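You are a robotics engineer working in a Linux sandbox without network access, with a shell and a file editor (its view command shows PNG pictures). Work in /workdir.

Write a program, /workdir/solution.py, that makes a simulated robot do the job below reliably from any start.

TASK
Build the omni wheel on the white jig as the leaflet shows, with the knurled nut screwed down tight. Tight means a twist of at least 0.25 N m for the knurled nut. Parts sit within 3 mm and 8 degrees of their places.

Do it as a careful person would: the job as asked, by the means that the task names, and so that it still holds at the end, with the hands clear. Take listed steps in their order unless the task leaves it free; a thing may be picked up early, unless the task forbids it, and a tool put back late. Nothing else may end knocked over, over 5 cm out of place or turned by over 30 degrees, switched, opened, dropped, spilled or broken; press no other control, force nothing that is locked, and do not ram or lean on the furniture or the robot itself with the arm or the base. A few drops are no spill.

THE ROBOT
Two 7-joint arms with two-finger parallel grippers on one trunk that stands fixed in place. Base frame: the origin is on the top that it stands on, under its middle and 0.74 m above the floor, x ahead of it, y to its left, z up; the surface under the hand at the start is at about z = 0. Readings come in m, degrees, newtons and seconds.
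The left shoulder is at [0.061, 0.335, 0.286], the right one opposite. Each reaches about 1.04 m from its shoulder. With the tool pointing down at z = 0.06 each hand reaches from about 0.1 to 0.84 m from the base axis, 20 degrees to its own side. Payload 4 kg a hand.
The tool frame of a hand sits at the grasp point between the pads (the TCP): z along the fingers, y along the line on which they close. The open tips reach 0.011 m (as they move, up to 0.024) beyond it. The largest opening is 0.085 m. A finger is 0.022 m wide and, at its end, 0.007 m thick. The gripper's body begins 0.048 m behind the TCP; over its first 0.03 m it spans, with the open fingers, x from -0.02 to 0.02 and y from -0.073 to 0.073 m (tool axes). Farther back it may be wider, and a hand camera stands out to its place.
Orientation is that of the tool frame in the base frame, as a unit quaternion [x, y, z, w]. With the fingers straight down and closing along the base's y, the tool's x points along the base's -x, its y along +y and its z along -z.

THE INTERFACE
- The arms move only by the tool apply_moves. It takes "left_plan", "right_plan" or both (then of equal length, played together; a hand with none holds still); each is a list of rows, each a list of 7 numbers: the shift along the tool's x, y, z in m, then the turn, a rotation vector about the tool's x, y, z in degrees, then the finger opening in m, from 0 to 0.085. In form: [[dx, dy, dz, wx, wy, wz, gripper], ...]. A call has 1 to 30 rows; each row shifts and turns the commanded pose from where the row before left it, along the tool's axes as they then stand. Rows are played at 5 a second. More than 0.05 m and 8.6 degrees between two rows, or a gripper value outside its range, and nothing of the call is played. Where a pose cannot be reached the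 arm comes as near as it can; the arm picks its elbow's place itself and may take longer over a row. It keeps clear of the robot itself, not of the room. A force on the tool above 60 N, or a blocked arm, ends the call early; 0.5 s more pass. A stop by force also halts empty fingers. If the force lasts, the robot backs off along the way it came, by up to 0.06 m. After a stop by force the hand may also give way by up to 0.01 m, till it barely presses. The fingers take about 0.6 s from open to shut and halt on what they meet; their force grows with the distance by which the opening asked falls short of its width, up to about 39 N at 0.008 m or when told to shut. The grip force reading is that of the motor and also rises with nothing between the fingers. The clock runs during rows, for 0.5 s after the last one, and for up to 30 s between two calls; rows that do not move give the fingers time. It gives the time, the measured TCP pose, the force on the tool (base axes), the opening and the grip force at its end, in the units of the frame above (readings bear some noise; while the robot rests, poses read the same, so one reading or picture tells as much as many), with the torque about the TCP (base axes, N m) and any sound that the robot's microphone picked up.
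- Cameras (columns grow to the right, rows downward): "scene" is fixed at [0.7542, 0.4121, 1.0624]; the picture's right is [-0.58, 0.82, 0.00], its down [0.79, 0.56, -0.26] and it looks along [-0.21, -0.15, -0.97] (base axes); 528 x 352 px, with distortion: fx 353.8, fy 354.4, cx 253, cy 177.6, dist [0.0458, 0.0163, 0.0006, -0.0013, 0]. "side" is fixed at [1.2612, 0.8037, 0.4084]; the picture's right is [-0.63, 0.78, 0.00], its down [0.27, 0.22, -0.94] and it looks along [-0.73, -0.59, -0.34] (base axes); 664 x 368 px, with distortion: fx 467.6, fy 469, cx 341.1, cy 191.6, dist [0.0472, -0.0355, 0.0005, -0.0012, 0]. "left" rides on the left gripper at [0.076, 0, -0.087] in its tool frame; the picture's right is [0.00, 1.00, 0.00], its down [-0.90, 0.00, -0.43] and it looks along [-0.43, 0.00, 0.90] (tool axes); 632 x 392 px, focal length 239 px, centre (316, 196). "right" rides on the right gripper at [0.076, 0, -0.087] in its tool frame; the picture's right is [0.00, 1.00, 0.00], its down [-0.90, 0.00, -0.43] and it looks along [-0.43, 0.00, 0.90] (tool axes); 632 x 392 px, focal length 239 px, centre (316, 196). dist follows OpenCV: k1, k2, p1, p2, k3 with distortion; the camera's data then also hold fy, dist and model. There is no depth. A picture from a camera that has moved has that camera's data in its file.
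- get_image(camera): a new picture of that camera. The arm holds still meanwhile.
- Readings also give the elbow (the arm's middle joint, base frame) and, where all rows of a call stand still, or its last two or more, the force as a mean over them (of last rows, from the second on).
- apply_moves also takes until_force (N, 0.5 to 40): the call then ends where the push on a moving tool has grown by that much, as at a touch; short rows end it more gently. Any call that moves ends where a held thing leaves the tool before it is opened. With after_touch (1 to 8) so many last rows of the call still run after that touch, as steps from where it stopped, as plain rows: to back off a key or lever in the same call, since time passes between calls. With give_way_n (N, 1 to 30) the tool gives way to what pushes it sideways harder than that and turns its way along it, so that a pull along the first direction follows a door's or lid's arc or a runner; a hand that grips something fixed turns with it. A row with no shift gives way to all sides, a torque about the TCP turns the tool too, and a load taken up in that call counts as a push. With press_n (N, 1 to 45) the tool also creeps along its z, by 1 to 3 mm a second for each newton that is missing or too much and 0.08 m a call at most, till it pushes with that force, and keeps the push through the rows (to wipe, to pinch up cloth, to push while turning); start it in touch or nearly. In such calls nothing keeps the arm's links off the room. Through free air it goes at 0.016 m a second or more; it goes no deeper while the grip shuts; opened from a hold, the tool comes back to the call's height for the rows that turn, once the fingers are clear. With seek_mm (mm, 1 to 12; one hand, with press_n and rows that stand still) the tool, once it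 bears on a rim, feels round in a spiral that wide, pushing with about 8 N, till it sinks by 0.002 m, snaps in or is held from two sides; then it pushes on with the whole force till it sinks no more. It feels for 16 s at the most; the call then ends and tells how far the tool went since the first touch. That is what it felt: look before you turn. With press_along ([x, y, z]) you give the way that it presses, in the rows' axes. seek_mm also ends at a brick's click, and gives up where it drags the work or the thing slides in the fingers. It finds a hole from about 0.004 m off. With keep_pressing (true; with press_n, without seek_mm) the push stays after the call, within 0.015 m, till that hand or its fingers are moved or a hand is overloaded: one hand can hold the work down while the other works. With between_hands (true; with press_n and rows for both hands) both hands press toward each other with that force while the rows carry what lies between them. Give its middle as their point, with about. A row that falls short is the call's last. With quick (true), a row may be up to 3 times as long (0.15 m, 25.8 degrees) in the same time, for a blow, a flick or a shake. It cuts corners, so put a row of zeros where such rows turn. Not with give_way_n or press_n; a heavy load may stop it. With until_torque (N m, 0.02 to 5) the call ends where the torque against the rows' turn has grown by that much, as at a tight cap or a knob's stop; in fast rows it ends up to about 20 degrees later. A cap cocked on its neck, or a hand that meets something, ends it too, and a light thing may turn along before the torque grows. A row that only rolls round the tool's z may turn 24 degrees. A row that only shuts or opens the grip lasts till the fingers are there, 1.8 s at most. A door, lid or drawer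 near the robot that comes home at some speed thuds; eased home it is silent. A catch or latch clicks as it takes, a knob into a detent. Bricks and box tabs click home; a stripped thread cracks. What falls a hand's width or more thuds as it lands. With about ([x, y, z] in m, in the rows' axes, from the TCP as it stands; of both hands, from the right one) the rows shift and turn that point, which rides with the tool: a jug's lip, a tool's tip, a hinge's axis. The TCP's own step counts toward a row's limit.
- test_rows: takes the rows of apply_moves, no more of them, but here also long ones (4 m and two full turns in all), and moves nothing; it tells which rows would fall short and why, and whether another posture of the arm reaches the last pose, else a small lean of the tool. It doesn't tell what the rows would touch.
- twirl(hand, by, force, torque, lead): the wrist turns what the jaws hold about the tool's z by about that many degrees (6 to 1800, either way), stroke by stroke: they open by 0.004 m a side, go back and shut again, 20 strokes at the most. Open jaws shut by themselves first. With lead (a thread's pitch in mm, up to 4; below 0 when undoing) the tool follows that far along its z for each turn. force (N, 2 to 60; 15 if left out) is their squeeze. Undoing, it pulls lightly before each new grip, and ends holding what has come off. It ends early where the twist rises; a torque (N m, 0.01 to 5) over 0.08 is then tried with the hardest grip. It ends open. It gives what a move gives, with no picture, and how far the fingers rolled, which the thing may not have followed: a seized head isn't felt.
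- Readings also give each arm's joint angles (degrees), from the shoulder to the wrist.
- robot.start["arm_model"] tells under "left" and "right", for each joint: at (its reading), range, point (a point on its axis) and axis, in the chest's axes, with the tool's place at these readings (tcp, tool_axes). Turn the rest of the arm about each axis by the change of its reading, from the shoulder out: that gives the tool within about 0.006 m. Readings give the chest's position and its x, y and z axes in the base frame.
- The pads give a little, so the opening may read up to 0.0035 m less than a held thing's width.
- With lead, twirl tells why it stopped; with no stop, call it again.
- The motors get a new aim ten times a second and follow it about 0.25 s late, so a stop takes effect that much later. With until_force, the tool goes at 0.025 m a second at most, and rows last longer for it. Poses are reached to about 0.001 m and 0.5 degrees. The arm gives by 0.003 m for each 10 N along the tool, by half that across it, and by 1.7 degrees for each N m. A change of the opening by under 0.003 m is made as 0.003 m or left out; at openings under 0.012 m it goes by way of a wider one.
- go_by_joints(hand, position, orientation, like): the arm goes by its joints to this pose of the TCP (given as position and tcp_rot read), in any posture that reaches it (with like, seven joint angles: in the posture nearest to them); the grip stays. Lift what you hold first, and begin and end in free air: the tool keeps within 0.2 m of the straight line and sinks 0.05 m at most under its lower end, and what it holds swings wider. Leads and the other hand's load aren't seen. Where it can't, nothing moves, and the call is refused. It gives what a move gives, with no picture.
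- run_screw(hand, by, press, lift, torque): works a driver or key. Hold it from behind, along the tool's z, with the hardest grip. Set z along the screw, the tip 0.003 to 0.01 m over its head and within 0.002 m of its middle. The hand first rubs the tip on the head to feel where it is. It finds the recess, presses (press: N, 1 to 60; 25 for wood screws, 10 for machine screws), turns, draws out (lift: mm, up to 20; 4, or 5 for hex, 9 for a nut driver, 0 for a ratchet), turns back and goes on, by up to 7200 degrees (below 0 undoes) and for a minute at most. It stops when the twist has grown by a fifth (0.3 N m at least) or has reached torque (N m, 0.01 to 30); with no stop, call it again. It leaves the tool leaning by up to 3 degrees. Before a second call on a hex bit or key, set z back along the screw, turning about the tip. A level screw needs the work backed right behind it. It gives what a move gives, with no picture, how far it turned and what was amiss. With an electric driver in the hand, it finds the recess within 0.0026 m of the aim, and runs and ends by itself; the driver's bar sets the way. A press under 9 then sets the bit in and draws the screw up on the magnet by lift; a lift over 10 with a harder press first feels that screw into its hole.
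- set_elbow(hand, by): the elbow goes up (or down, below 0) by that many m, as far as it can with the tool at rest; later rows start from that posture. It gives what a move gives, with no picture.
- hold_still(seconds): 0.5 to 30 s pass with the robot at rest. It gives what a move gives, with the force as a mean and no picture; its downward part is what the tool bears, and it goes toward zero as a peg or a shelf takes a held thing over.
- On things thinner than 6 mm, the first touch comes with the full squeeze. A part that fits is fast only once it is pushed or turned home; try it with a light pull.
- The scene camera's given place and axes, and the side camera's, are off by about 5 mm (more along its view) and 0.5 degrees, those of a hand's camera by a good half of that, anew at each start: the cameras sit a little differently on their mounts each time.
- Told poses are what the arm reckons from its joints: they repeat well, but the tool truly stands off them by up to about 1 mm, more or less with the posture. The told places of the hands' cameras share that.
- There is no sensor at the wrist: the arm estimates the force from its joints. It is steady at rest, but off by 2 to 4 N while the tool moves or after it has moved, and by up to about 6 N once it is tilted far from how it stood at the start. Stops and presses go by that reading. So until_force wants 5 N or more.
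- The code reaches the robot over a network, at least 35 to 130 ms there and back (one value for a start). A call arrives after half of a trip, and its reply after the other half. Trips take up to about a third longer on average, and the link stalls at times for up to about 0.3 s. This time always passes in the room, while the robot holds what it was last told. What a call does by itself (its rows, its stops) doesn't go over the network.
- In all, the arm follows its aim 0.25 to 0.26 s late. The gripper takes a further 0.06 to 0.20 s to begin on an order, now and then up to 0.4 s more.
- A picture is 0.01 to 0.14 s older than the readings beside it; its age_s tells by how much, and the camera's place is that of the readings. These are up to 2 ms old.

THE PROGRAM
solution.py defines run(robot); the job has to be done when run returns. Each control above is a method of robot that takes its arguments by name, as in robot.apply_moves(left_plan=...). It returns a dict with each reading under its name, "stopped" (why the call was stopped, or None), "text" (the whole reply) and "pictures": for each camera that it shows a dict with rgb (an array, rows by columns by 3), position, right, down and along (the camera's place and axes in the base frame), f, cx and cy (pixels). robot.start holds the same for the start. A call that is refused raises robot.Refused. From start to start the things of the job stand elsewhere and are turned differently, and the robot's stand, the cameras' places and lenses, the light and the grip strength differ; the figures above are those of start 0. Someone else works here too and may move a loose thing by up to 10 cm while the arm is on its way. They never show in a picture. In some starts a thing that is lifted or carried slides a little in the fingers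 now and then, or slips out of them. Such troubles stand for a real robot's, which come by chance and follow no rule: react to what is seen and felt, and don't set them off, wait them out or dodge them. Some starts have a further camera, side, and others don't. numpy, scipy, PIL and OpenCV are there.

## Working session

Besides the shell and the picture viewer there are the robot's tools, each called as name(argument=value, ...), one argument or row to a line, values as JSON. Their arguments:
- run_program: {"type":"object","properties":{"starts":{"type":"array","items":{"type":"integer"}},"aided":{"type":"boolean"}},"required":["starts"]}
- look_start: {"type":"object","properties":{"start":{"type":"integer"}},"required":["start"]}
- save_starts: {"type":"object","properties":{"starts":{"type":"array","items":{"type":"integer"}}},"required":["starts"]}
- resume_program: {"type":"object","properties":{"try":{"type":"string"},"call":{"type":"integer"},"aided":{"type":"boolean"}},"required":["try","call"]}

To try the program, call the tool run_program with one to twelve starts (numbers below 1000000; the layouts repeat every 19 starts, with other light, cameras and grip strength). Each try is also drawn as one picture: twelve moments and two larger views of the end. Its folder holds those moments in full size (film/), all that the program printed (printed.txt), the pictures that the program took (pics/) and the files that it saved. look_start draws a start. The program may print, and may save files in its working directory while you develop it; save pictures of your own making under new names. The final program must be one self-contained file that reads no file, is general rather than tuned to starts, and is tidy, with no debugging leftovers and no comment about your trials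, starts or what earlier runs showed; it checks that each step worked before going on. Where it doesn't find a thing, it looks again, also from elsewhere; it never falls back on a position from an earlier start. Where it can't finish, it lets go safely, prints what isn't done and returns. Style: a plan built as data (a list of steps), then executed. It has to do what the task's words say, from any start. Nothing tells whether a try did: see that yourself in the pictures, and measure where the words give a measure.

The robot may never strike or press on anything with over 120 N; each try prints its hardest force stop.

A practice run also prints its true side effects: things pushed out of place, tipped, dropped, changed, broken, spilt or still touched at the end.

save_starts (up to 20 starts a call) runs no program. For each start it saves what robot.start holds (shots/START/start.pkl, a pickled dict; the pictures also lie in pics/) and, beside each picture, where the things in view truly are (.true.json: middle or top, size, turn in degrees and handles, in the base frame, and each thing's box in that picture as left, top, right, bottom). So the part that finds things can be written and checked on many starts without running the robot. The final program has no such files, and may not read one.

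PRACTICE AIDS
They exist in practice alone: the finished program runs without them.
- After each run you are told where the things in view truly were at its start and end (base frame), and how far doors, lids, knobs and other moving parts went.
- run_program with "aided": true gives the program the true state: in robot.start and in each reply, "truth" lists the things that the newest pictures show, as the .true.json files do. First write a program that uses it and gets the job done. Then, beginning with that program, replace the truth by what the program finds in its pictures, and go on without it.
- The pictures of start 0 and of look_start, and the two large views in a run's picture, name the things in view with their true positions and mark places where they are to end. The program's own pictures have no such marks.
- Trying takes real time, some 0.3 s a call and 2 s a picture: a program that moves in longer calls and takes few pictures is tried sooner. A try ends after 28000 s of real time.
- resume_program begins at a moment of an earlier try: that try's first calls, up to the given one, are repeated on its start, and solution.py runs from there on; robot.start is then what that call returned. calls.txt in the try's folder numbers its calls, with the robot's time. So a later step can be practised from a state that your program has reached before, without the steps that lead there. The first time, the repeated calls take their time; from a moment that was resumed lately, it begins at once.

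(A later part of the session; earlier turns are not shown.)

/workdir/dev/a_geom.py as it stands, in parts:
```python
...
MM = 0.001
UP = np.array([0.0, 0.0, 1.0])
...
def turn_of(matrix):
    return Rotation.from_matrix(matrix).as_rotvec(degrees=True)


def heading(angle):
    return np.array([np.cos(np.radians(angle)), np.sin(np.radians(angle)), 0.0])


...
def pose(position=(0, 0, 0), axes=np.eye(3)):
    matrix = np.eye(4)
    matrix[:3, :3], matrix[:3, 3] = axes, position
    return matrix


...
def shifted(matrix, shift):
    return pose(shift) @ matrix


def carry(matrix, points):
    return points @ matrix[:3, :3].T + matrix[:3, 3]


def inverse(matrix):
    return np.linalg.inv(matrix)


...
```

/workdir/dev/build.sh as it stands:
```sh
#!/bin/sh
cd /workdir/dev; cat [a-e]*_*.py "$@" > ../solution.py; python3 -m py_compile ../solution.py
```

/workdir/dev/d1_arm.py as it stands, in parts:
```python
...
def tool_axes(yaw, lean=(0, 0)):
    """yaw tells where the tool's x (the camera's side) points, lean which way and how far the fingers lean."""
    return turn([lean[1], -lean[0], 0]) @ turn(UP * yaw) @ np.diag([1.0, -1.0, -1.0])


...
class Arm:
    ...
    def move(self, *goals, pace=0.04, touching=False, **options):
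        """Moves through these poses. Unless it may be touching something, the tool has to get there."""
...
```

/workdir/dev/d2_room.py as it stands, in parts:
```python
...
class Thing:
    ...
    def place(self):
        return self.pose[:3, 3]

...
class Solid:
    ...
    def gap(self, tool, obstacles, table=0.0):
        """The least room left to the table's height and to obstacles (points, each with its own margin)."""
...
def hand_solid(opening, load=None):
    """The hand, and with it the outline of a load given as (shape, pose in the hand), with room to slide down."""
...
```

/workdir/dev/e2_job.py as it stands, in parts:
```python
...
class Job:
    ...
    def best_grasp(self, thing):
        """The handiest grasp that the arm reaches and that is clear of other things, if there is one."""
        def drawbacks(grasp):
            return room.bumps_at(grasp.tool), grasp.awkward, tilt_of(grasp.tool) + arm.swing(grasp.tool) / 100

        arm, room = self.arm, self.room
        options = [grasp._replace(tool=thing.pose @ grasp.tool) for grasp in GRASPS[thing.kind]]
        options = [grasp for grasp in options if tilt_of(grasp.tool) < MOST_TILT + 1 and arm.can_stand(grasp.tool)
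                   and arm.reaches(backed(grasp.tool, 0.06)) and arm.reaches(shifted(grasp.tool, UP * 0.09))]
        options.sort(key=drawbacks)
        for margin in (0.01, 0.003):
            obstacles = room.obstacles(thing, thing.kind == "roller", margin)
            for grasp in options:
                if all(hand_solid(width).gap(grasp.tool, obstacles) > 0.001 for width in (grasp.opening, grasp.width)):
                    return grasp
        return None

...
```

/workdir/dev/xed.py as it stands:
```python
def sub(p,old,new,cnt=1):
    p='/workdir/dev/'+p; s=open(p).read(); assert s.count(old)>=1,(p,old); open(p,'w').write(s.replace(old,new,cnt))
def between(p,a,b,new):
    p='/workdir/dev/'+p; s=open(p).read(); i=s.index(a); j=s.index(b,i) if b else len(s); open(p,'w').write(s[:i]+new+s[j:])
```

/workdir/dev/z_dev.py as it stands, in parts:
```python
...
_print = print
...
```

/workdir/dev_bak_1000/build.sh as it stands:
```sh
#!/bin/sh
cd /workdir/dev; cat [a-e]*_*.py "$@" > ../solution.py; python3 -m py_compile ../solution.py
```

run_program(
  starts=[601,602,603,604,605,606,607,608,610,611,612,615],
)

```text
start 601: the program ran to its end; ended at 715 s after 408 calls; force stops 0; side effects: none; picture: runs/038_start601/film.png
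truly, at the start (base frame, m): hub plate middle [0.607, 0.298, 0.031], turned 103.0 degrees; middle plate middle [0.694, 0.077, 0.013], turned 145.0 degrees; cover plate middle [0.878, 0.244, 0.004], turned 11.0 degrees; thrust washer middle [1.0, 0.28, 0.004], turned -118.0 degrees; wheel roller middle [0.415, 0.259, 0.018], turned 180.0 degrees; wheel roller middle [0.362, 0.259, 0.018], turned 180.0 degrees; wheel roller middle [0.311, 0.259, 0.018], turned 180.0 degrees; wheel roller middle [0.258, 0.259, 0.018], turned 180.0 degrees; wheel roller middle [0.206, 0.259, 0.018], turned 180.0 degrees; wheel roller middle [0.415, 0.175, 0.018], turned 180.0 degrees; wheel roller middle [0.362, 0.175, 0.018], turned 180.0 degrees; wheel roller middle [0.311, 0.175, 0.018], turned 180.0 degrees; wheel roller middle [0.258, 0.175, 0.018], turned 180.0 degrees; wheel roller middle [0.206, 0.175, 0.018], turned 180.0 degrees; knurled nut middle [0.764, 0.219, 0.007], turned -83.0 degrees; leaflet middle [0.466, -0.166, 0.133], turned 172.0 degrees
truly, at the end (base frame, m): hub plate middle [0.556, 0.2, 0.051], turned 106.0 degrees; middle plate middle [0.555, 0.202, 0.044], turned 178.0 degrees; cover plate middle [0.557, 0.203, 0.06], turned 34.0 degrees; thrust washer middle [0.555, 0.202, 0.068], turned -113.0 degrees; wheel roller middle [0.541, 0.25, 0.028], turned -74.0 degrees; wheel roller middle [0.537, 0.154, 0.028], turned -110.0 degrees; wheel roller middle [0.572, 0.249, 0.053], turned -110.0 degrees; wheel roller middle [0.513, 0.174, 0.053], turned 34.0 degrees; wheel roller middle [0.605, 0.2, 0.053], turned 178.0 degrees; wheel roller middle [0.597, 0.23, 0.028], turned -146.0 degrees; wheel roller middle [0.504, 0.204, 0.028], turned 178.0 degrees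; wheel roller middle [0.594, 0.171, 0.028], turned 142.0 degrees; wheel roller middle [0.516, 0.233, 0.053], turned -38.0 degrees; wheel roller middle [0.569, 0.154, 0.053], turned -74.0 degrees; knurled nut middle [0.555, 0.202, 0.079], turned 45.0 degrees; leaflet middle [0.466, -0.166, 0.133], turned 172.0 degrees
The wheel is built and its nut is tight.

start 602: the program ran to its end; ended at 740 s after 390 calls; force stops 0; side effects: none; picture: runs/038_start602/film.png
truly, at the start (base frame, m): hub plate middle [0.559, 0.294, 0.031], turned -67.0 degrees; middle plate middle [0.752, 0.318, 0.013], turned 147.0 degrees; cover plate middle [0.95, 0.169, 0.004], turned -29.0 degrees; thrust washer middle [0.542, 0.12, 0.004], turned 124.0 degrees; wheel roller middle [0.365, 0.259, 0.018], turned 180.0 degrees; wheel roller middle [0.312, 0.259, 0.018], turned 180.0 degrees; wheel roller middle [0.261, 0.259, 0.018], turned 180.0 degrees; wheel roller middle [0.208, 0.259, 0.018], turned 180.0 degrees; wheel roller middle [0.156, 0.259, 0.018], turned 180.0 degrees; wheel roller middle [0.365, 0.175, 0.018], turned 180.0 degrees; wheel roller middle [0.312, 0.175, 0.018], turned 180.0 degrees; wheel roller middle [0.261, 0.175, 0.018], turned 180.0 degrees; wheel roller middle [0.208, 0.175, 0.018], turned 180.0 degrees; wheel roller middle [0.156, 0.175, 0.018], turned 180.0 degrees; knurled nut middle [0.788, -0.059, 0.007], turned 102.0 degrees; leaflet middle [0.494, -0.047, 0.133], turned -173.0 degrees
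truly, at the end (base frame, m): hub plate middle [0.503, 0.203, 0.051], turned -36.0 degrees; middle plate middle [0.505, 0.202, 0.044], turned 180.0 degrees; cover plate middle [0.506, 0.201, 0.06], turned -37.0 degrees; thrust washer middle [0.505, 0.202, 0.068], turned 129.0 degrees; wheel roller middle [0.49, 0.25, 0.028], turned -72.0 degrees; wheel roller middle [0.489, 0.154, 0.028], turned -108.0 degrees; wheel roller middle [0.521, 0.25, 0.053], turned -109.0 degrees; wheel roller middle [0.464, 0.173, 0.053], turned 36.0 degrees; wheel roller middle [0.555, 0.202, 0.053], turned 180.0 degrees; wheel roller middle [0.546, 0.231, 0.028], turned -144.0 degrees; wheel roller middle [0.455, 0.202, 0.028], turned 180.0 degrees; wheel roller middle [0.546, 0.172, 0.028], turned 144.0 degrees; wheel roller middle [0.465, 0.232, 0.053], turned -36.0 degrees; wheel roller middle [0.52, 0.154, 0.053], turned -72.0 degrees; knurled nut middle [0.505, 0.202, 0.079], turned -127.0 degrees; leaflet middle [0.494, -0.047, 0.133], turned -173.0 degrees
The wheel is built and its nut is tight.

start 603: the program ran to its end; ended at 742 s after 423 calls; force stops 0; side effects: none; picture: runs/038_start603/film.png
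truly, at the start (base frame, m): hub plate middle [0.583, 0.274, 0.031], turned -127.0 degrees; middle plate middle [0.73, 0.038, 0.013], turned -6.0 degrees; cover plate middle [0.788, 0.257, 0.004], turned 63.0 degrees; thrust washer middle [0.951, 0.2, 0.004], turned -111.0 degrees; wheel roller middle [0.365, 0.259, 0.018], turned 180.0 degrees; wheel roller middle [0.312, 0.259, 0.018], turned 180.0 degrees; wheel roller middle [0.261, 0.259, 0.018], turned 180.0 degrees; wheel roller middle [0.208, 0.259, 0.018], turned 180.0 degrees; wheel roller middle [0.156, 0.259, 0.018], turned 180.0 degrees; wheel roller middle [0.365, 0.175, 0.018], turned 180.0 degrees; wheel roller middle [0.312, 0.175, 0.018], turned 180.0 degrees; wheel roller middle [0.261, 0.175, 0.018], turned 180.0 degrees; wheel roller middle [0.208, 0.175, 0.018], turned 180.0 degrees; wheel roller middle [0.156, 0.175, 0.018], turned 180.0 degrees; knurled nut middle [1.01, 0.292, 0.007], turned -164.0 degrees; leaflet middle [0.397, -0.102, 0.133], turned 165.0 degrees
truly, at the end (base frame, m): hub plate middle [0.505, 0.204, 0.051], turned -107.0 degrees; middle plate middle [0.505, 0.202, 0.044], turned -35.0 degrees; cover plate middle [0.507, 0.203, 0.06], turned 37.0 degrees; thrust washer middle [0.505, 0.202, 0.068], turned -120.0 degrees; wheel roller middle [0.489, 0.249, 0.028], turned -71.0 degrees; wheel roller middle [0.49, 0.154, 0.028], turned -107.0 degrees; wheel roller middle [0.52, 0.25, 0.053], turned -108.0 degrees; wheel roller middle [0.465, 0.172, 0.053], turned 37.0 degrees; wheel roller middle [0.555, 0.202, 0.053], turned -179.0 degrees; wheel roller middle [0.545, 0.232, 0.028], turned -143.0 degrees; wheel roller middle [0.455, 0.201, 0.028], turned -179.0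 degrees; wheel roller middle [0.546, 0.173, 0.028], turned 145.0 degrees; wheel roller middle [0.464, 0.231, 0.053], turned -35.0 degrees; wheel roller middle [0.521, 0.154, 0.053], turned -71.0 degrees; knurled nut middle [0.505, 0.202, 0.079], turned -47.0 degrees; leaflet middle [0.397, -0.102, 0.133], turned 165.0 degrees
The wheel is built and its nut is tight.

start 604: the program ran to its end; ended at 710 s after 389 calls; force stops 0; side effects: none; picture: runs/038_start604/film.png
truly, at the start (base frame, m): hub plate middle [0.508, 0.32, 0.031], turned -163.0 degrees; middle plate middle [0.762, 0.135, 0.013], turned 177.0 degrees; cover plate middle [0.753, 0.304, 0.004], turned 44.0 degrees; thrust washer middle [0.85, 0.02, 0.004], turned -128.0 degrees; wheel roller middle [0.365, 0.259, 0.018], turned 180.0 degrees; wheel roller middle [0.312, 0.259, 0.018], turned 180.0 degrees; wheel roller middle [0.261, 0.259, 0.018], turned 180.0 degrees; wheel roller middle [0.208, 0.259, 0.018], turned 180.0 degrees; wheel roller middle [0.156, 0.259, 0.018], turned 180.0 degrees; wheel roller middle [0.365, 0.175, 0.018], turned 180.0 degrees; wheel roller middle [0.312, 0.175, 0.018], turned 180.0 degrees; wheel roller middle [0.261, 0.175, 0.018], turned 180.0 degrees; wheel roller middle [0.208, 0.175, 0.018], turned 180.0 degrees; wheel roller middle [0.156, 0.175, 0.018], turned 180.0 degrees; knurled nut middle [0.443, 0.076, 0.007], turned -56.0 degrees; leaflet middle [0.551, -0.147, 0.133], turned -176.0 degrees
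truly, at the end (base frame, m): hub plate middle [0.507, 0.202, 0.051], turned 178.0 degrees; middle plate middle [0.505, 0.202, 0.044], turned 178.0 degrees; cover plate middle [0.506, 0.203, 0.06], turned 34.0 degrees; thrust washer middle [0.505, 0.202, 0.068], turned -122.0 degrees; wheel roller middle [0.491, 0.251, 0.028], turned -74.0 degrees; wheel roller middle [0.488, 0.154, 0.028], turned -110.0 degrees; wheel roller middle [0.522, 0.249, 0.053], turned -110.0 degrees; wheel roller middle [0.463, 0.174, 0.053], turned 34.0 degrees; wheel roller middle [0.555, 0.2, 0.053], turned 178.0 degrees; wheel roller middle [0.547, 0.23, 0.028], turned -146.0 degrees; wheel roller middle [0.455, 0.203, 0.028], turned 178.0 degrees; wheel roller middle [0.545, 0.171, 0.028], turned 142.0 degrees; wheel roller middle [0.465, 0.233, 0.053], turned -37.0 degrees; wheel roller middle [0.519, 0.154, 0.053], turned -74.0 degrees; knurled nut middle [0.505, 0.202, 0.079], turned 71.0 degrees; leaflet middle [0.551, -0.147, 0.133], turned -176.0 degrees
The wheel is built and its nut is tight.

start 605: the program ran to its end; ended at 722 s after 409 calls; force stops 0; side effects: none; picture: runs/038_start605/film.png
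truly, at the start (base frame, m): hub plate middle [0.539, 0.308, 0.031], turned -127.0 degrees; middle plate middle [0.548, 0.103, 0.013], turned 9.0 degrees; cover plate middle [0.863, 0.312, 0.004], turned 5.0 degrees; thrust washer middle [0.702, 0.255, 0.004], turned -6.0 degrees; wheel roller middle [0.365, 0.259, 0.018], turned 180.0 degrees; wheel roller middle [0.312, 0.259, 0.018], turned 180.0 degrees; wheel roller middle [0.261, 0.259, 0.018], turned 180.0 degrees; wheel roller middle [0.208, 0.259, 0.018], turned 180.0 degrees; wheel roller middle [0.156, 0.259, 0.018], turned 180.0 degrees; wheel roller middle [0.365, 0.175, 0.018], turned 180.0 degrees; wheel roller middle [0.312, 0.175, 0.018], turned 180.0 degrees; wheel roller middle [0.261, 0.175, 0.018], turned 180.0 degrees; wheel roller middle [0.208, 0.175, 0.018], turned 180.0 degrees; wheel roller middle [0.156, 0.175, 0.018], turned 180.0 degrees; knurled nut middle [0.854, 0.11, 0.007], turned -127.0 degrees; leaflet middle [0.499, -0.145, 0.133], turned -169.0 degrees
truly, at the end (base frame, m): hub plate middle [0.506, 0.204, 0.051], turned -111.0 degrees; middle plate middle [0.505, 0.202, 0.044], turned 33.0 degrees; cover plate middle [0.506, 0.2, 0.06], turned -39.0 degrees; thrust washer middle [0.505, 0.202, 0.068], turned -2.0 degrees; wheel roller middle [0.492, 0.25, 0.028], turned -75.0 degrees; wheel roller middle [0.487, 0.155, 0.028], turned -111.0 degrees; wheel roller middle [0.523, 0.248, 0.053], turned -111.0 degrees; wheel roller middle [0.463, 0.174, 0.053], turned 33.0 degrees; wheel roller middle [0.555, 0.199, 0.053], turned 177.0 degrees; wheel roller middle [0.547, 0.229, 0.028], turned -147.0 degrees; wheel roller middle [0.455, 0.204, 0.028], turned 178.0 degrees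; wheel roller middle [0.545, 0.17, 0.028], turned 141.0 degrees; wheel roller middle [0.466, 0.233, 0.053], turned -39.0 degrees; wheel roller middle [0.518, 0.153, 0.053], turned -75.0 degrees; knurled nut middle [0.505, 0.202, 0.079], turned -3.0 degrees; leaflet middle [0.499, -0.145, 0.133], turned -169.0 degrees
The wheel is built and its nut is tight.

start 606: the program ran to its end; ended at 711 s after 409 calls; force stops 0; side effects: none; picture: runs/038_start606/film.png
truly, at the start (base frame, m): hub plate middle [0.51, 0.078, 0.031], turned 167.0 degrees; middle plate middle [0.701, 0.094, 0.013], turned 0.0 degrees; cover plate middle [0.88, 0.328, 0.004], turned 98.0 degrees; thrust washer middle [0.798, 0.213, 0.004], turned 120.0 degrees; wheel roller middle [0.365, 0.259, 0.018], turned 180.0 degrees; wheel roller middle [0.312, 0.259, 0.018], turned 180.0 degrees; wheel roller middle [0.261, 0.259, 0.018], turned 180.0 degrees; wheel roller middle [0.208, 0.259, 0.018], turned 180.0 degrees; wheel roller middle [0.156, 0.259, 0.018], turned 180.0 degrees; wheel roller middle [0.365, 0.175, 0.018], turned 180.0 degrees; wheel roller middle [0.312, 0.175, 0.018], turned 180.0 degrees; wheel roller middle [0.261, 0.175, 0.018], turned 180.0 degrees; wheel roller middle [0.208, 0.175, 0.018], turned 180.0 degrees; wheel roller middle [0.156, 0.175, 0.018], turned 180.0 degrees; knurled nut middle [0.637, 0.199, 0.007], turned -42.0 degrees; leaflet middle [0.478, -0.129, 0.133], turned -177.0 degrees
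truly, at the end (base frame, m): hub plate middle [0.507, 0.202, 0.051], turned 180.0 degrees; middle plate middle [0.505, 0.202, 0.044], turned -36.0 degrees; cover plate middle [0.505, 0.204, 0.06], turned 108.0 degrees; thrust washer middle [0.506, 0.201, 0.068], turned 125.0 degrees; wheel roller middle [0.49, 0.25, 0.028], turned -72.0 degrees; wheel roller middle [0.489, 0.154, 0.028], turned -108.0 degrees; wheel roller middle [0.521, 0.25, 0.053], turned 72.0 degrees; wheel roller middle [0.464, 0.173, 0.053], turned 36.0 degrees; wheel roller middle [0.555, 0.202, 0.053], turned 180.0 degrees; wheel roller middle [0.547, 0.232, 0.028], turned -144.0 degrees; wheel roller middle [0.455, 0.202, 0.028], turned 180.0 degrees; wheel roller middle [0.546, 0.172, 0.028], turned 144.0 degrees; wheel roller middle [0.465, 0.232, 0.053], turned -37.0 degrees; wheel roller middle [0.52, 0.154, 0.053], turned -72.0 degrees; knurled nut middle [0.505, 0.202, 0.079], turned 86.0 degrees; leaflet middle [0.478, -0.129, 0.133], turned -177.0 degrees
middle plate on the hub: the fingers met something beside the middle
The wheel is built and its nut is tight.

start 607: the program ran to its end; ended at 785 s after 445 calls; force stops 0; side effects: none; picture: runs/038_start607/film.png
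truly, at the start (base frame, m): hub plate middle [0.657, 0.302, 0.031], turned 22.0 degrees; middle plate middle [0.527, 0.084, 0.013], turned 46.0 degrees; cover plate middle [0.805, 0.108, 0.004], turned -80.0 degrees; thrust washer middle [0.992, 0.121, 0.004], turned 18.0 degrees; wheel roller middle [0.365, 0.259, 0.018], turned 180.0 degrees; wheel roller middle [0.312, 0.259, 0.018], turned 180.0 degrees; wheel roller middle [0.261, 0.259, 0.018], turned 180.0 degrees; wheel roller middle [0.208, 0.259, 0.018], turned 180.0 degrees; wheel roller middle [0.156, 0.259, 0.018], turned 180.0 degrees; wheel roller middle [0.365, 0.175, 0.018], turned 180.0 degrees; wheel roller middle [0.312, 0.175, 0.018], turned 180.0 degrees; wheel roller middle [0.261, 0.175, 0.018], turned 180.0 degrees; wheel roller middle [0.208, 0.175, 0.018], turned 180.0 degrees; wheel roller middle [0.156, 0.175, 0.018], turned 180.0 degrees; knurled nut middle [0.964, 0.247, 0.007], turned 32.0 degrees; leaflet middle [0.436, -0.158, 0.133], turned -178.0 degrees
truly, at the end (base frame, m): hub plate middle [0.503, 0.201, 0.051], turned 37.0 degrees; middle plate middle [0.505, 0.202, 0.044], turned 108.0 degrees; cover plate middle [0.504, 0.2, 0.06], turned -107.0 degrees; thrust washer middle [0.505, 0.202, 0.068], turned 14.0 degrees; wheel roller middle [0.489, 0.25, 0.028], turned -71.0 degrees; wheel roller middle [0.49, 0.154, 0.028], turned -107.0 degrees; wheel roller middle [0.52, 0.25, 0.053], turned -107.0 degrees; wheel roller middle [0.465, 0.172, 0.053], turned 37.0 degrees; wheel roller middle [0.555, 0.203, 0.053], turned -179.0 degrees; wheel roller middle [0.546, 0.232, 0.028], turned -143.0 degrees; wheel roller middle [0.454, 0.201, 0.028], turned -179.0 degrees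; wheel roller middle [0.546, 0.173, 0.028], turned 145.0 degrees; wheel roller middle [0.464, 0.231, 0.053], turned -36.0 degrees; wheel roller middle [0.521, 0.154, 0.053], turned -72.0 degrees; knurled nut middle [0.505, 0.202, 0.079], turned 128.0 degrees; leaflet middle [0.436, -0.158, 0.133], turned -178.0 degrees
washer on the stud: the fingers didn't close on the washer
The wheel is built and its nut is tight.

start 608: the program ran to its end; ended at 730 s after 396 calls; force stops 0; side effects: none; picture: runs/038_start608/film.png
truly, at the start (base frame, m): hub plate middle [0.53, 0.317, 0.031], turned -10.0 degrees; middle plate middle [0.75, 0.193, 0.013], turned 87.0 degrees; cover plate middle [0.936, 0.301, 0.004], turned 5.0 degrees; thrust washer middle [0.801, 0.033, 0.004], turned -161.0 degrees; wheel roller middle [0.364, 0.259, 0.018], turned 180.0 degrees; wheel roller middle [0.312, 0.259, 0.018], turned 180.0 degrees; wheel roller middle [0.26, 0.259, 0.018], turned 180.0 degrees; wheel roller middle [0.208, 0.259, 0.018], turned -180.0 degrees; wheel roller middle [0.156, 0.259, 0.018], turned -180.0 degrees; wheel roller middle [0.364, 0.175, 0.018], turned 180.0 degrees; wheel roller middle [0.312, 0.175, 0.018], turned 180.0 degrees; wheel roller middle [0.26, 0.175, 0.018], turned 180.0 degrees; wheel roller middle [0.208, 0.175, 0.018], turned -180.0 degrees; wheel roller middle [0.156, 0.175, 0.018], turned -180.0 degrees; knurled nut middle [0.729, 0.335, 0.007], turned -150.0 degrees; leaflet middle [0.448, -0.153, 0.133], turned -177.0 degrees
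truly, at the end (base frame, m): hub plate middle [0.503, 0.203, 0.051], turned -35.0 degrees; middle plate middle [0.505, 0.202, 0.044], turned 108.0 degrees; cover plate middle [0.507, 0.201, 0.06], turned -36.0 degrees; thrust washer middle [0.505, 0.202, 0.068], turned -154.0 degrees; wheel roller middle [0.489, 0.25, 0.028], turned -71.0 degrees; wheel roller middle [0.49, 0.154, 0.028], turned -107.0 degrees; wheel roller middle [0.521, 0.249, 0.053], turned -108.0 degrees; wheel roller middle [0.465, 0.173, 0.053], turned 36.0 degrees; wheel roller middle [0.555, 0.202, 0.053], turned 180.0 degrees; wheel roller middle [0.545, 0.232, 0.028], turned -143.0 degrees; wheel roller middle [0.455, 0.201, 0.028], turned 180.0 degrees; wheel roller middle [0.546, 0.173, 0.028], turned 145.0 degrees; wheel roller middle [0.465, 0.232, 0.053], turned -36.0 degrees; wheel roller middle [0.521, 0.154, 0.053], turned -72.0 degrees; knurled nut middle [0.505, 0.202, 0.079], turned -23.0 degrees; leaflet middle [0.448, -0.153, 0.133], turned -177.0 degrees
The wheel is built and its nut is tight.

start 610: the program ran to its end; ended at 792 s after 436 calls; force stops 0; side effects: none; picture: runs/038_start610/film.png
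truly, at the start (base frame, m): hub plate middle [0.646, 0.263, 0.031], turned -103.0 degrees; middle plate middle [0.521, 0.053, 0.013], turned -45.0 degrees; cover plate middle [0.964, 0.194, 0.004], turned -64.0 degrees; thrust washer middle [0.757, 0.035, 0.004], turned -76.0 degrees; wheel roller middle [0.365, 0.259, 0.018], turned 180.0 degrees; wheel roller middle [0.312, 0.259, 0.018], turned 180.0 degrees; wheel roller middle [0.261, 0.259, 0.018], turned 180.0 degrees; wheel roller middle [0.208, 0.259, 0.018], turned 180.0 degrees; wheel roller middle [0.156, 0.259, 0.018], turned 180.0 degrees; wheel roller middle [0.365, 0.175, 0.018], turned 180.0 degrees; wheel roller middle [0.312, 0.175, 0.018], turned 180.0 degrees; wheel roller middle [0.261, 0.175, 0.018], turned 180.0 degrees; wheel roller middle [0.208, 0.175, 0.018], turned 180.0 degrees; wheel roller middle [0.156, 0.175, 0.018], turned 180.0 degrees; knurled nut middle [0.904, 0.069, 0.007], turned 93.0 degrees; leaflet middle [0.478, -0.182, 0.133], turned -172.0 degrees
truly, at the end (base frame, m): hub plate middle [0.506, 0.204, 0.051], turned -111.0 degrees; middle plate middle [0.505, 0.202, 0.044], turned -38.0 degrees; cover plate middle [0.506, 0.201, 0.06], turned -38.0 degrees; thrust washer middle [0.505, 0.202, 0.068], turned -74.0 degrees; wheel roller middle [0.492, 0.25, 0.028], turned -75.0 degrees; wheel roller middle [0.487, 0.155, 0.028], turned -111.0 degrees; wheel roller middle [0.523, 0.249, 0.053], turned -110.0 degrees; wheel roller middle [0.463, 0.174, 0.053], turned 34.0 degrees; wheel roller middle [0.555, 0.199, 0.053], turned 177.0 degrees; wheel roller middle [0.547, 0.23, 0.028], turned -147.0 degrees; wheel roller middle [0.454, 0.204, 0.028], turned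 177.0 degrees; wheel roller middle [0.544, 0.171, 0.028], turned 141.0 degrees; wheel roller middle [0.466, 0.233, 0.053], turned -38.0 degrees; wheel roller middle [0.519, 0.153, 0.053], turned -75.0 degrees; knurled nut middle [0.505, 0.202, 0.079], turned -160.0 degrees; leaflet middle [0.478, -0.182, 0.133], turned -172.0 degrees
cover plate on the middle plate: the cover can't be reached
cover plate on the middle plate: the cover can't be reached
The wheel is built and its nut is tight.

start 611: the program ran to its end; ended at 730 s after 409 calls; force stops 0; side effects: none; picture: runs/038_start611/film.png
truly, at the start (base frame, m): hub plate middle [0.237, -0.143, 0.031], turned 112.0 degrees; middle plate middle [0.488, -0.077, 0.013], turned -155.0 degrees; cover plate middle [0.252, -0.309, 0.004], turned -82.0 degrees; thrust washer middle [0.461, -0.293, 0.004], turned 56.0 degrees; wheel roller middle [0.636, -0.259, 0.018], turned 0.0 degrees; wheel roller middle [0.689, -0.259, 0.018], turned 0.0 degrees; wheel roller middle [0.74, -0.259, 0.018], turned 0.0 degrees; wheel roller middle [0.793, -0.259, 0.018], turned 0.0 degrees; wheel roller middle [0.845, -0.259, 0.018], turned 0.0 degrees; wheel roller middle [0.636, -0.175, 0.018], turned 0.0 degrees; wheel roller middle [0.689, -0.175, 0.018], turned 0.0 degrees; wheel roller middle [0.74, -0.175, 0.018], turned 0.0 degrees; wheel roller middle [0.793, -0.175, 0.018], turned 0.0 degrees; wheel roller middle [0.845, -0.175, 0.018], turned 0.0 degrees; knurled nut middle [0.077, -0.169, 0.007], turned -2.0 degrees; leaflet middle [0.514, 0.158, 0.133], turned -1.0 degrees
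truly, at the end (base frame, m): hub plate middle [0.496, -0.203, 0.051], turned 144.0 degrees; middle plate middle [0.495, -0.202, 0.044], turned -145.0 degrees; cover plate middle [0.495, -0.203, 0.06], turned -73.0 degrees; thrust washer middle [0.496, -0.201, 0.068], turned 55.0 degrees; wheel roller middle [0.511, -0.153, 0.028], turned -108.0 degrees; wheel roller middle [0.454, -0.231, 0.028], turned -145.0 degrees; wheel roller middle [0.536, -0.173, 0.053], turned 35.0 degrees; wheel roller middle [0.445, -0.201, 0.053], turned -1.0 degrees; wheel roller middle [0.535, -0.232, 0.053], turned 143.0 degrees; wheel roller middle [0.545, -0.202, 0.028], turned -1.0 degrees; wheel roller middle [0.454, -0.172, 0.028], turned 143.0 degrees; wheel roller middle [0.51, -0.249, 0.028], turned 108.0 degrees; wheel roller middle [0.481, -0.154, 0.053], turned -73.0 degrees; wheel roller middle [0.479, -0.25, 0.053], turned -109.0 degrees; knurled nut middle [0.495, -0.202, 0.079], turned 88.0 degrees; leaflet middle [0.514, 0.158, 0.133], turned -1.0 degrees
The wheel is built and its nut is tight.

start 612: the program ran to its end; ended at 690 s after 373 calls; force stops 0; side effects: none; picture: runs/038_start612/film.png
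truly, at the start (base frame, m): hub plate middle [0.503, 0.341, 0.031], turned 59.0 degrees; middle plate middle [0.725, 0.113, 0.013], turned 28.0 degrees; cover plate middle [0.915, 0.222, 0.004], turned -118.0 degrees; thrust washer middle [0.576, 0.137, 0.004], turned 31.0 degrees; wheel roller middle [0.365, 0.259, 0.018], turned 180.0 degrees; wheel roller middle [0.312, 0.259, 0.018], turned 180.0 degrees; wheel roller middle [0.261, 0.259, 0.018], turned 180.0 degrees; wheel roller middle [0.208, 0.259, 0.018], turned 180.0 degrees; wheel roller middle [0.156, 0.259, 0.018], turned 180.0 degrees; wheel roller middle [0.365, 0.175, 0.018], turned 180.0 degrees; wheel roller middle [0.312, 0.175, 0.018], turned 180.0 degrees; wheel roller middle [0.261, 0.175, 0.018], turned 180.0 degrees; wheel roller middle [0.208, 0.175, 0.018], turned 180.0 degrees; wheel roller middle [0.156, 0.175, 0.018], turned 180.0 degrees; knurled nut middle [0.649, 0.298, 0.007], turned 40.0 degrees; leaflet middle [0.547, -0.131, 0.133], turned -170.0 degrees
truly, at the end (base frame, m): hub plate middle [0.503, 0.201, 0.051], turned 35.0 degrees; middle plate middle [0.505, 0.202, 0.044], turned 35.0 degrees; cover plate middle [0.504, 0.2, 0.06], turned -109.0 degrees; thrust washer middle [0.505, 0.202, 0.068], turned 35.0 degrees; wheel roller middle [0.49, 0.25, 0.028], turned -73.0 degrees; wheel roller middle [0.488, 0.154, 0.028], turned -109.0 degrees; wheel roller middle [0.521, 0.249, 0.053], turned -109.0 degrees; wheel roller middle [0.464, 0.173, 0.053], turned 35.0 degrees; wheel roller middle [0.555, 0.201, 0.053], turned 179.0 degrees; wheel roller middle [0.546, 0.231, 0.028], turned -145.0 degrees; wheel roller middle [0.455, 0.203, 0.028], turned 179.0 degrees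; wheel roller middle [0.545, 0.172, 0.028], turned 143.0 degrees; wheel roller middle [0.465, 0.232, 0.053], turned -37.0 degrees; wheel roller middle [0.52, 0.154, 0.053], turned -73.0 degrees; knurled nut middle [0.505, 0.202, 0.079], turned 164.0 degrees; leaflet middle [0.547, -0.131, 0.133], turned -170.0 degrees
The wheel is built and its nut is tight.

start 615: the program ran to its end; ended at 780 s after 420 calls; force stops 0; side effects: none; picture: runs/038_start615/film.png
truly, at the start (base frame, m): hub plate middle [0.413, -0.312, 0.031], turned -61.0 degrees; middle plate middle [0.416, -0.117, 0.013], turned 86.0 degrees; cover plate middle [0.006, -0.162, 0.004], turned -140.0 degrees; thrust washer middle [0.215, -0.333, 0.004], turned -114.0 degrees; wheel roller middle [0.636, -0.259, 0.018], turned 0.0 degrees; wheel roller middle [0.689, -0.259, 0.018], turned 0.0 degrees; wheel roller middle [0.74, -0.259, 0.018], turned 0.0 degrees; wheel roller middle [0.793, -0.259, 0.018], turned 0.0 degrees; wheel roller middle [0.845, -0.259, 0.018], turned 0.0 degrees; wheel roller middle [0.636, -0.175, 0.018], turned 0.0 degrees; wheel roller middle [0.689, -0.175, 0.018], turned 0.0 degrees; wheel roller middle [0.74, -0.175, 0.018], turned 0.0 degrees; wheel roller middle [0.793, -0.175, 0.018], turned 0.0 degrees; wheel roller middle [0.845, -0.175, 0.018], turned 0.0 degrees; knurled nut middle [0.16, -0.074, 0.007], turned -54.0 degrees; leaflet middle [0.463, 0.094, 0.133], turned -2.0 degrees
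truly, at the end (base frame, m): hub plate middle [0.495, -0.2, 0.051], turned -71.0 degrees; middle plate middle [0.495, -0.202, 0.044], turned 73.0 degrees; cover plate middle [0.494, -0.201, 0.06], turned 145.0 degrees; thrust washer middle [0.496, -0.202, 0.068], turned -115.0 degrees; wheel roller middle [0.51, -0.154, 0.028], turned -107.0 degrees; wheel roller middle [0.455, -0.232, 0.028], turned -144.0 degrees; wheel roller middle [0.535, -0.172, 0.053], turned 37.0 degrees; wheel roller middle [0.445, -0.202, 0.053], turned 1.0 degrees; wheel roller middle [0.536, -0.231, 0.053], turned 145.0 degrees; wheel roller middle [0.545, -0.201, 0.028], turned 1.0 degrees; wheel roller middle [0.454, -0.173, 0.028], turned 145.0 degrees; wheel roller middle [0.511, -0.25, 0.028], turned 109.0 degrees; wheel roller middle [0.479, -0.154, 0.053], turned 109.0 degrees; wheel roller middle [0.48, -0.25, 0.053], turned -107.0 degrees; knurled nut middle [0.495, -0.202, 0.079], turned 70.0 degrees; leaflet middle [0.463, 0.094, 0.133], turned -2.0 degrees
The wheel is built and its nut is tight.
```

```bash
cd /workdir; f() { sed -n "/^STEP $2/,/^STEP $3/p" runs/038_start$1/log.txt | grep -v " id \|^leaflet\|wide\|lower [1-9]" | sed -E "s/\('roller'[^)]*\),? ?//g" | cut -c1-170 | head -$4; echo; }; f 610 cover washer 24; f 606 middle "roller 1 in the m" 10; f 607 washer nut 12; grep -c "torque asked" runs/038_*/log.txt | tr '\n' ' '; grep -h "WIGGLE" runs/038_*/log.txt | wc -l;  grep -H "SLID" runs/038_*/log.txt
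```

```text
STEP cover plate on the middle plate 348.4
  v46 measure cover [962.7 196.2  -0.8] yaw 7.9 d [ 1.1 -0.  -0.8  0.   0.   0. ] q 0.74 n 684
cover plate on the middle plate: the cover can't be reached
  snap v47
survey [] [('nut', 903, 70, 0, 0), ('cover', 962, 196, 0, 8), ('washer', 756, 36, 0, 0)]
  v51 measure cover [962.7 196.2  -0.8] yaw 8.0 d [ 0.9  0.2 -0.8  0.   0.   0.1] q 0.73 n 690
cover plate on the middle plate: the cover can't be reached
  snap v52
survey [] [('nut', 904, 70, 0, 0), ('cover', 962, 197, 0, 8), ('washer', 756, 37, 0, 0)]
  v56 measure cover [962.9 196.4  -0.6] yaw 8.0 d [ 0.4 -0.6 -0.6  0.   0.   0. ] q 0.72 n 689
    down 0.008  err [-0.1 -0.6  0.4] F [-1.2, -0.6, -0.1] w 0.0223 g 0.0 t 402.5 
    down 0.0  err [-0.4 -0.2  0.6] F [1.0, -1.0, -1.1] w 0.0223 g 0.2 t 403.5 
    gripped cover (36, 1) err [-0.4 -0.   0.3] F [0.2, -0.7, -0.4] w 0.0148 g 28.7 t 404.9 [ -1  78 -16  32  -3  39  32]
  v57 held cover [729.5 203.9  39.9] yaw 5.6 d [ 0.2  0.4  0.2  0.  -0.1  0. ] q 0.73 n 596
    lower 0  err [-0.3  0.2 -0.3] F [-0.4, 1.1, -1.4] w 0.0148 g 29.0 t 416.4 
    let go cover  err [ 0.7 -0.4 -0.1] F [0.3, 0.0, -2.5] w 0.0184 g 0.0 t 417.8 [-13  54 -24 100  -2  -2  36]
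  v58 measure cover [730.7 205.2  -0.7] yaw 5.8 d [ 0.7  0.1 -0.7  0.   0.   0. ] q 0.73 n 725
    down 0.008  err [ 0.1  0.2 -0.5] F [-1.1, 0.0, -0.8] w 0.0704 g 0.0 t 425.7 
    down 0.0  err [-0.3 -0.9  0.5] F [0.7, 1.2, 0.0] w 0.0704 g 0.0 t 426.7 
    gripped cover (0, 0) err [-0.4 -0.7 -0.5] F [-0.8, 0.5, -0.2] w 0.0455 g 28.6 t 428.6 [10 70 -1 39  1 71 19]
  v59 held cover [446.2 201.1  96.9] yaw 36.0 d [ 1.2  1.  -1.   0.1  0.1  0.1] q 0.75 n 488
  v59 measure middle [504.9 202.1  30.7] yaw 36.2 d [-0.6  0.7 -0.  -0.  -0.   0.1] q 0.65 n 811
    WIGGLE (0.0, 0.0, 2.0)  err [ 0.2 -0.5 -0.4] F [-1.0, 0.6, -0.1] w 0.0455 g 27.6 t 445.4 
    lower 0  err [0.1 0.  0.4] F [-1.5, 0.8, 0.2] w 0.0455 g 27.9 t 446.4 

STEP middle plate on the hub 173.8
  v28 measure middle [701.3  93.7  -0. ] yaw -0.3 d [ 0.4  0.1 -0.   0.   0.  -0. ] q 0.62 n 1488
    down 0.008  err [ 0.  -0.1 -0.3] F [0.9, -1.3, 0.9] w 0.0704 g 0.1 t 178.2 
    down 0.0  err [ 0.9 -0.1  6.3] F [-1.1, -0.6, 8.8] w 0.0712 g 3.5 t 179.2 
middle plate on the hub: the fingers met something beside the middle
  snap v29
survey [] [('nut', 636, 199, 0, 0), ('washer', 797, 212, 0, 0), ('cover', 879, 326, 0, 26), ('middle', 622, 82, 0, -2)]
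  v33 measure middle [622.7  81.9  -0.3] yaw -1.5 d [ 0.5  0.2 -0.3  0.   0.   0. ] q 0.63 n 1582
    down 0.008  err [0.1 0.2 0.1] F [0.6, -0.4, 0.1] w 0.0704 g 0.1 t 207.2 
    down 0.0  err [-0.1  0.5  0.4] F [1.0, 0.8, 0.3] w 0.0704 g 0.0 t 208.1 

STEP washer on the stud 413.2
  v53 measure washer [994.2 120.    0.1] yaw 0.0 d [ 1.5 -2.6  0.1  0.   0.   0. ] q 0.83 n 141
    down 0.008  err [ 0.1 -1.3 -0.4] F [-0.4, 0.6, 0.4] w 0.0581 g 0.1 t 419.8 
    down 0.0  err [-0.1 -0.7 -0.1] F [-0.9, -0.1, -0.5] w 0.0581 g 0.1 t 420.7 
    gripped washer (51, 1) err [ 0.5 -0.4  0.6] F [-1.1, -0.7, 1.3] w 0.0 g 20.2 t 422.1 [  8  84 -19  29  27  18  -8]
washer on the stud: the fingers didn't close on the washer
  snap v54
survey [] [('nut', 966, 248, 0, 0), ('washer', 1005, 46, 0, 0)]
  v58 measure washer [1005.3   42.8    0.1] yaw 0.0 d [ 0.3 -2.7  0.1  0.   0.   0. ] q 0.83 n 136
    down 0.008  err [ 0.9 -0.2  1.5] F [-0.1, 0.5, 0.7] w 0.0581 g 0.1 t 446.9 
    down 0.0  err [ 0.6 -0.9  1.5] F [-0.4, 0.1, 0.6] w 0.0581 g 0.0 t 447.9 
    gripped washer (63, 1) err [ 0.6 -1.   1.5] F [-0.4, 0.5, 0.8] w 0.0414 g 24.1 t 449.8 [ 18  88   5  28  29   1 -35]

runs/038_start601/log.txt:3 runs/038_start602/log.txt:3 runs/038_start603/log.txt:3 runs/038_start604/log.txt:3 runs/038_start605/log.txt:3 runs/038_start606/log.txt:3 runs/038_start607/log.txt:3 runs/038_start608/log.txt:3 runs/038_start610/log.txt:3 runs/038_start611/log.txt:3 runs/038_start612/log.txt:3 runs/038_start615/log.txt:3 19
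runs/038_start605/log.txt:      SLID
runs/038_start605/log.txt:      SLID
runs/038_start608/log.txt:      SLID
runs/038_start608/log.txt:      SLID
runs/038_start610/log.txt:      SLID
runs/038_start611/log.txt:      SLID
```

```bash
cd /workdir; grep -h -B2 "SLID" runs/038_*/log.txt | cut -c1-130; cd dev; cat > /tmp/e.py <<'E'
from xed import *
sub('e2_job.py','''        options.sort(key=drawbacks)
        for margin in (0.01, 0.003):
''','''        options.sort(key=drawbacks)
        table = min(0.0, thing.place[2])
        for margin in (0.01, 0.003):
''')
sub('e2_job.py','''                if all(hand_solid(width).gap(grasp.tool, obstacles) > 0.001 for width in (grasp.opening, grasp.width)):
''','''                if all(hand_solid(width).gap(grasp.tool, obstacles, table) > MM for width in (grasp.opening, grasp.width)):
''')
E
PYTHONPATH=. python3 /tmp/e.py; cat > z_probe.py <<'E'

def run(robot):
    job = Job(robot); arm = job.arm
    arm.move(pose((0.6, 0.3, 0.25), tool_axes(0)))
    for way in (-5, -18):
        axes = tool_axes(way, heading(way)[:2] * 63)
        for span in (0.66, 0.70, 0.718, 0.724, 0.728, 0.731, 0.734, 0.70):
            z = 0.06; dz = z + arm.HAND_LENGTH * np.cos(np.radians(63)) - 0.286
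            wrist = arm.shoulder + heading(way) * np.sqrt(span ** 2 - dz ** 2) + UP * dz
            tool = pose(wrist + axes[:, 2] * arm.HAND_LENGTH, axes)
            if span == 0.66: arm.move(shifted(tool, UP * 0.1))
            arm.move(tool, pace=0.01, touching=True)
            _print(span, tool[:3, 3].round(3), (carry(inverse(tool), arm.tool[:3, 3]) * 1000).round(1), turn_of(tool[:3, :3].T @ arm.tool[:3, :3]).round(1), arm.reply["left_joint angles"], arm.reply["left_force"], arm.reply["t"])
E
sh build.sh z_dev.py z_probe.py
```

```text
  v57 held nut [713.7 146.   39.8] yaw -0.7 d [-1.2 -0.2  0.3  0.4  2.   0.4] q 0.45 n 126
  v57 wide nut [710.7 146.1  36.1] yaw -0.4 d [-4.4 -0.4  3.1  0.  -7.7 -0. ] q 0.52 n 121
      SLID
--
  v59 heldU nut [716.1 144.9  55.8] yaw -0.8 d [ 1.5 -0.1 -2.  -0.  -1.8  0. ] q 0.35 n 176
  v59 wideU nut [718.7 144.8  58.2] yaw -0.7 d [ 3.1 -0.  -4.5  0.  -9.9 -0. ] q 0.43 n 180
      SLID
--
  v38 held roller [463.9 172.3  96.8] yaw 35.9 d [-0.3  0.2  0.1  0.   0.  -0.4] q 0.35 n 86
  v38 wide roller [464.6 169.8  98.9] yaw 35.7 d [ 2.1  0.4 -2.2  0.  -0.2 -0.1] q 0.42 n 86
      SLID
--
  v57 heldU nut [729.1 334.3  54.9] yaw 0.0 d [ 0.5  0.2 -0.9  0.2 -2.8 -0. ] q 0.38 n 192
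  v57 wideU nut [733.2 331.8  59.8] yaw 0.1 d [ 5.1  0.3 -5.9  0.  -4.   0. ] q 0.45 n 181
      SLID
--
  v69 heldU nut [714.7 144.4  53.1] yaw 1.2 d [-1.3 -0.4  0.4  0.5  1.7 -0. ] q 0.40 n 185
  v69 wideU nut [720.5 142.8  58.5] yaw 1.2 d [ 4.2 -0.1 -4.9  0.  -2.2 -0. ] q 0.47 n 169
      SLID
--
  v59 heldU nut [160.2 -79.9  56.1] yaw -15.4 d [-1.7  0.3 -2.   0.4  1.6 -0. ] q 0.31 n 169
  v59 wideU nut [162.9 -75.3  59.1] yaw -15.5 d [ 2.7  0.3 -5.   0.  -6.1  0. ] q 0.38 n 162
      SLID
```

run_program(
  starts=[0],
)

```text
start 0: the program ran to its end; ended at 34 s after 19 calls; force stops 0; side effects: none; picture: runs/039_start0/film.png
truly, at the start (base frame, m): hub plate middle [0.53, 0.317, 0.031], turned -10.0 degrees; middle plate middle [0.75, 0.193, 0.013], turned 87.0 degrees; cover plate middle [0.936, 0.301, 0.004], turned 5.0 degrees; thrust washer middle [0.801, 0.033, 0.004], turned -161.0 degrees; wheel roller middle [0.365, 0.259, 0.018], turned 180.0 degrees; wheel roller middle [0.312, 0.259, 0.018], turned 180.0 degrees; wheel roller middle [0.261, 0.259, 0.018], turned 180.0 degrees; wheel roller middle [0.208, 0.259, 0.018], turned 180.0 degrees; wheel roller middle [0.156, 0.259, 0.018], turned 180.0 degrees; wheel roller middle [0.365, 0.175, 0.018], turned 180.0 degrees; wheel roller middle [0.312, 0.175, 0.018], turned 180.0 degrees; wheel roller middle [0.261, 0.175, 0.018], turned 180.0 degrees; wheel roller middle [0.208, 0.175, 0.018], turned 180.0 degrees; wheel roller middle [0.156, 0.175, 0.018], turned 180.0 degrees; knurled nut middle [0.729, 0.335, 0.007], turned -150.0 degrees; leaflet middle [0.448, -0.153, 0.133], turned -177.0 degrees
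truly, at the end (base frame, m): hub plate middle [0.53, 0.317, 0.031], turned -10.0 degrees; middle plate middle [0.75, 0.193, 0.013], turned 87.0 degrees; cover plate middle [0.936, 0.301, 0.004], turned 5.0 degrees; thrust washer middle [0.801, 0.033, 0.004], turned -161.0 degrees; wheel roller middle [0.365, 0.259, 0.018], turned 180.0 degrees; wheel roller middle [0.312, 0.259, 0.018], turned 180.0 degrees; wheel roller middle [0.261, 0.259, 0.018], turned 180.0 degrees; wheel roller middle [0.208, 0.259, 0.018], turned 180.0 degrees; wheel roller middle [0.156, 0.259, 0.018], turned 180.0 degrees; wheel roller middle [0.365, 0.175, 0.018], turned 180.0 degrees; wheel roller middle [0.312, 0.175, 0.018], turned 180.0 degrees; wheel roller middle [0.261, 0.175, 0.018], turned 180.0 degrees; wheel roller middle [0.208, 0.175, 0.018], turned 180.0 degrees; wheel roller middle [0.156, 0.175, 0.018], turned 180.0 degrees; knurled nut middle [0.729, 0.335, 0.007], turned -150.0 degrees; leaflet middle [0.448, -0.153, 0.133], turned -177.0 degrees
0.66 [0.988 0.254 0.06 ] [-1.2  0.4  0.1] [ 0.   0.  -0.3] [5.4, 75.2, 2.4, 52.8, 6.2, -11.0, -8.3] [0.6, 1.2, -1.2] 11.9
0.7 [1.028 0.25  0.06 ] [ 0.  -0.1  0.1] [ 0.1 -0.  -0.2] [4.3, 81.9, -0.9, 35.5, 8.4, -0.4, -7.6] [0.9, 2.0, -1.7] 13.6
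0.718 [1.046 0.249 0.06 ] [-1.   0.   0.5] [ 0.2 -0.1 -0.3] [3.8, 86.6, -3.8, 24.3, 9.4, 6.2, -5.8] [0.3, 1.4, -0.6] 14.8
0.724 [1.052 0.248 0.06 ] [-0.3 -0.2  0.2] [ 0.1 -0.  -0.2] [3.8, 88.6, -5.3, 19.4, 9.5, 9.1, -4.5] [0.0, 1.1, -1.4] 15.8
0.728 [1.056 0.248 0.06 ] [-0.9  0.5  0.2] [ 0.1 -0.1 -0.2] [3.8, 90.4, -6.3, 15.2, 9.5, 11.5, -3.3] [-0.2, 1.8, -0.4] 16.7
0.731 [1.059 0.248 0.06 ] [0.1 0.1 0.5] [ 0.   0.  -0.3] [4.0, 92.4, -7.4, 10.5, 9.2, 14.2, -2.0] [0.2, 1.3, -2.1] 17.8
0.734 [1.062 0.247 0.06 ] [-1.   0.2  0.5] [ 0.   0.  -0.3] [4.3, 95.3, -8.4, 3.8, 8.5, 18.0, -0.2] [-0.9, 1.2, -0.5] 18.8
0.7 [1.028 0.25  0.06 ] [-0.5  0.5  0.1] [-0.3  0.2 -0. ] [4.0, 81.9, -1.5, 35.7, 18.1, -0.7, -16.5] [0.6, 1.2, -1.7] 20.3
0.66 [0.946 0.048 0.06 ] [-0.8  0.2 -0.3] [ 0.1 -0.2 -0.1] [19.8, 74.9, 5.8, 53.3, 11.3, -11.3, -16.3] [-0.8, 1.2, -1.0] 25.2
0.7 [0.984 0.035 0.06 ] [-0.1 -0.8 -0.2] [ 0.1 -0.2 -0.1] [17.4, 81.5, -0.2, 36.2, 15.2, -0.6, -15.0] [-1.0, 0.9, -0.5] 27.0
0.718 [1.001 0.029 0.06 ] [-0.9 -0.4  0.1] [ 0.1 -0.2 -0.1] [16.5, 86.2, -5.6, 25.3, 17.2, 6.0, -11.7] [0.3, 1.1, 0.2] 28.2
0.724 [1.007 0.028 0.06 ] [-0.1 -0.6 -0.6] [ 0.2 -0.1 -0.2] [16.3, 88.1, -8.0, 20.7, 17.5, 8.7, -9.6] [0.3, 1.2, -0.5] 29.1
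0.728 [1.011 0.026 0.06 ] [-0.3 -0.4 -0.2] [ 0.1 -0.2 -0.1] [16.3, 90.0, -10.0, 16.4, 17.4, 11.1, -7.6] [0.2, 2.1, 0.7] 30.1
0.731 [1.014 0.025 0.06 ] [-1.  -0.1  0.2] [ 0.1 -0.2 -0.1] [16.5, 91.8, -11.8, 12.3, 17.0, 13.4, -5.4] [-0.5, 1.9, -0.1] 31.0
0.734 [1.017 0.025 0.06 ] [-0.8 -0.4  0.4] [ 0.1 -0.2 -0.1] [16.9, 94.1, -13.7, 6.8, 16.2, 16.5, -2.6] [0.3, 1.1, -1.2] 32.0
0.7 [0.984 0.035 0.06 ] [-0.7 -0.5  0.2] [ 0.2 -0.1 -0.1] [17.5, 81.6, -0.2, 36.2, 16.3, -0.7, -16.0] [0.7, 1.2, -1.3] 33.5
```

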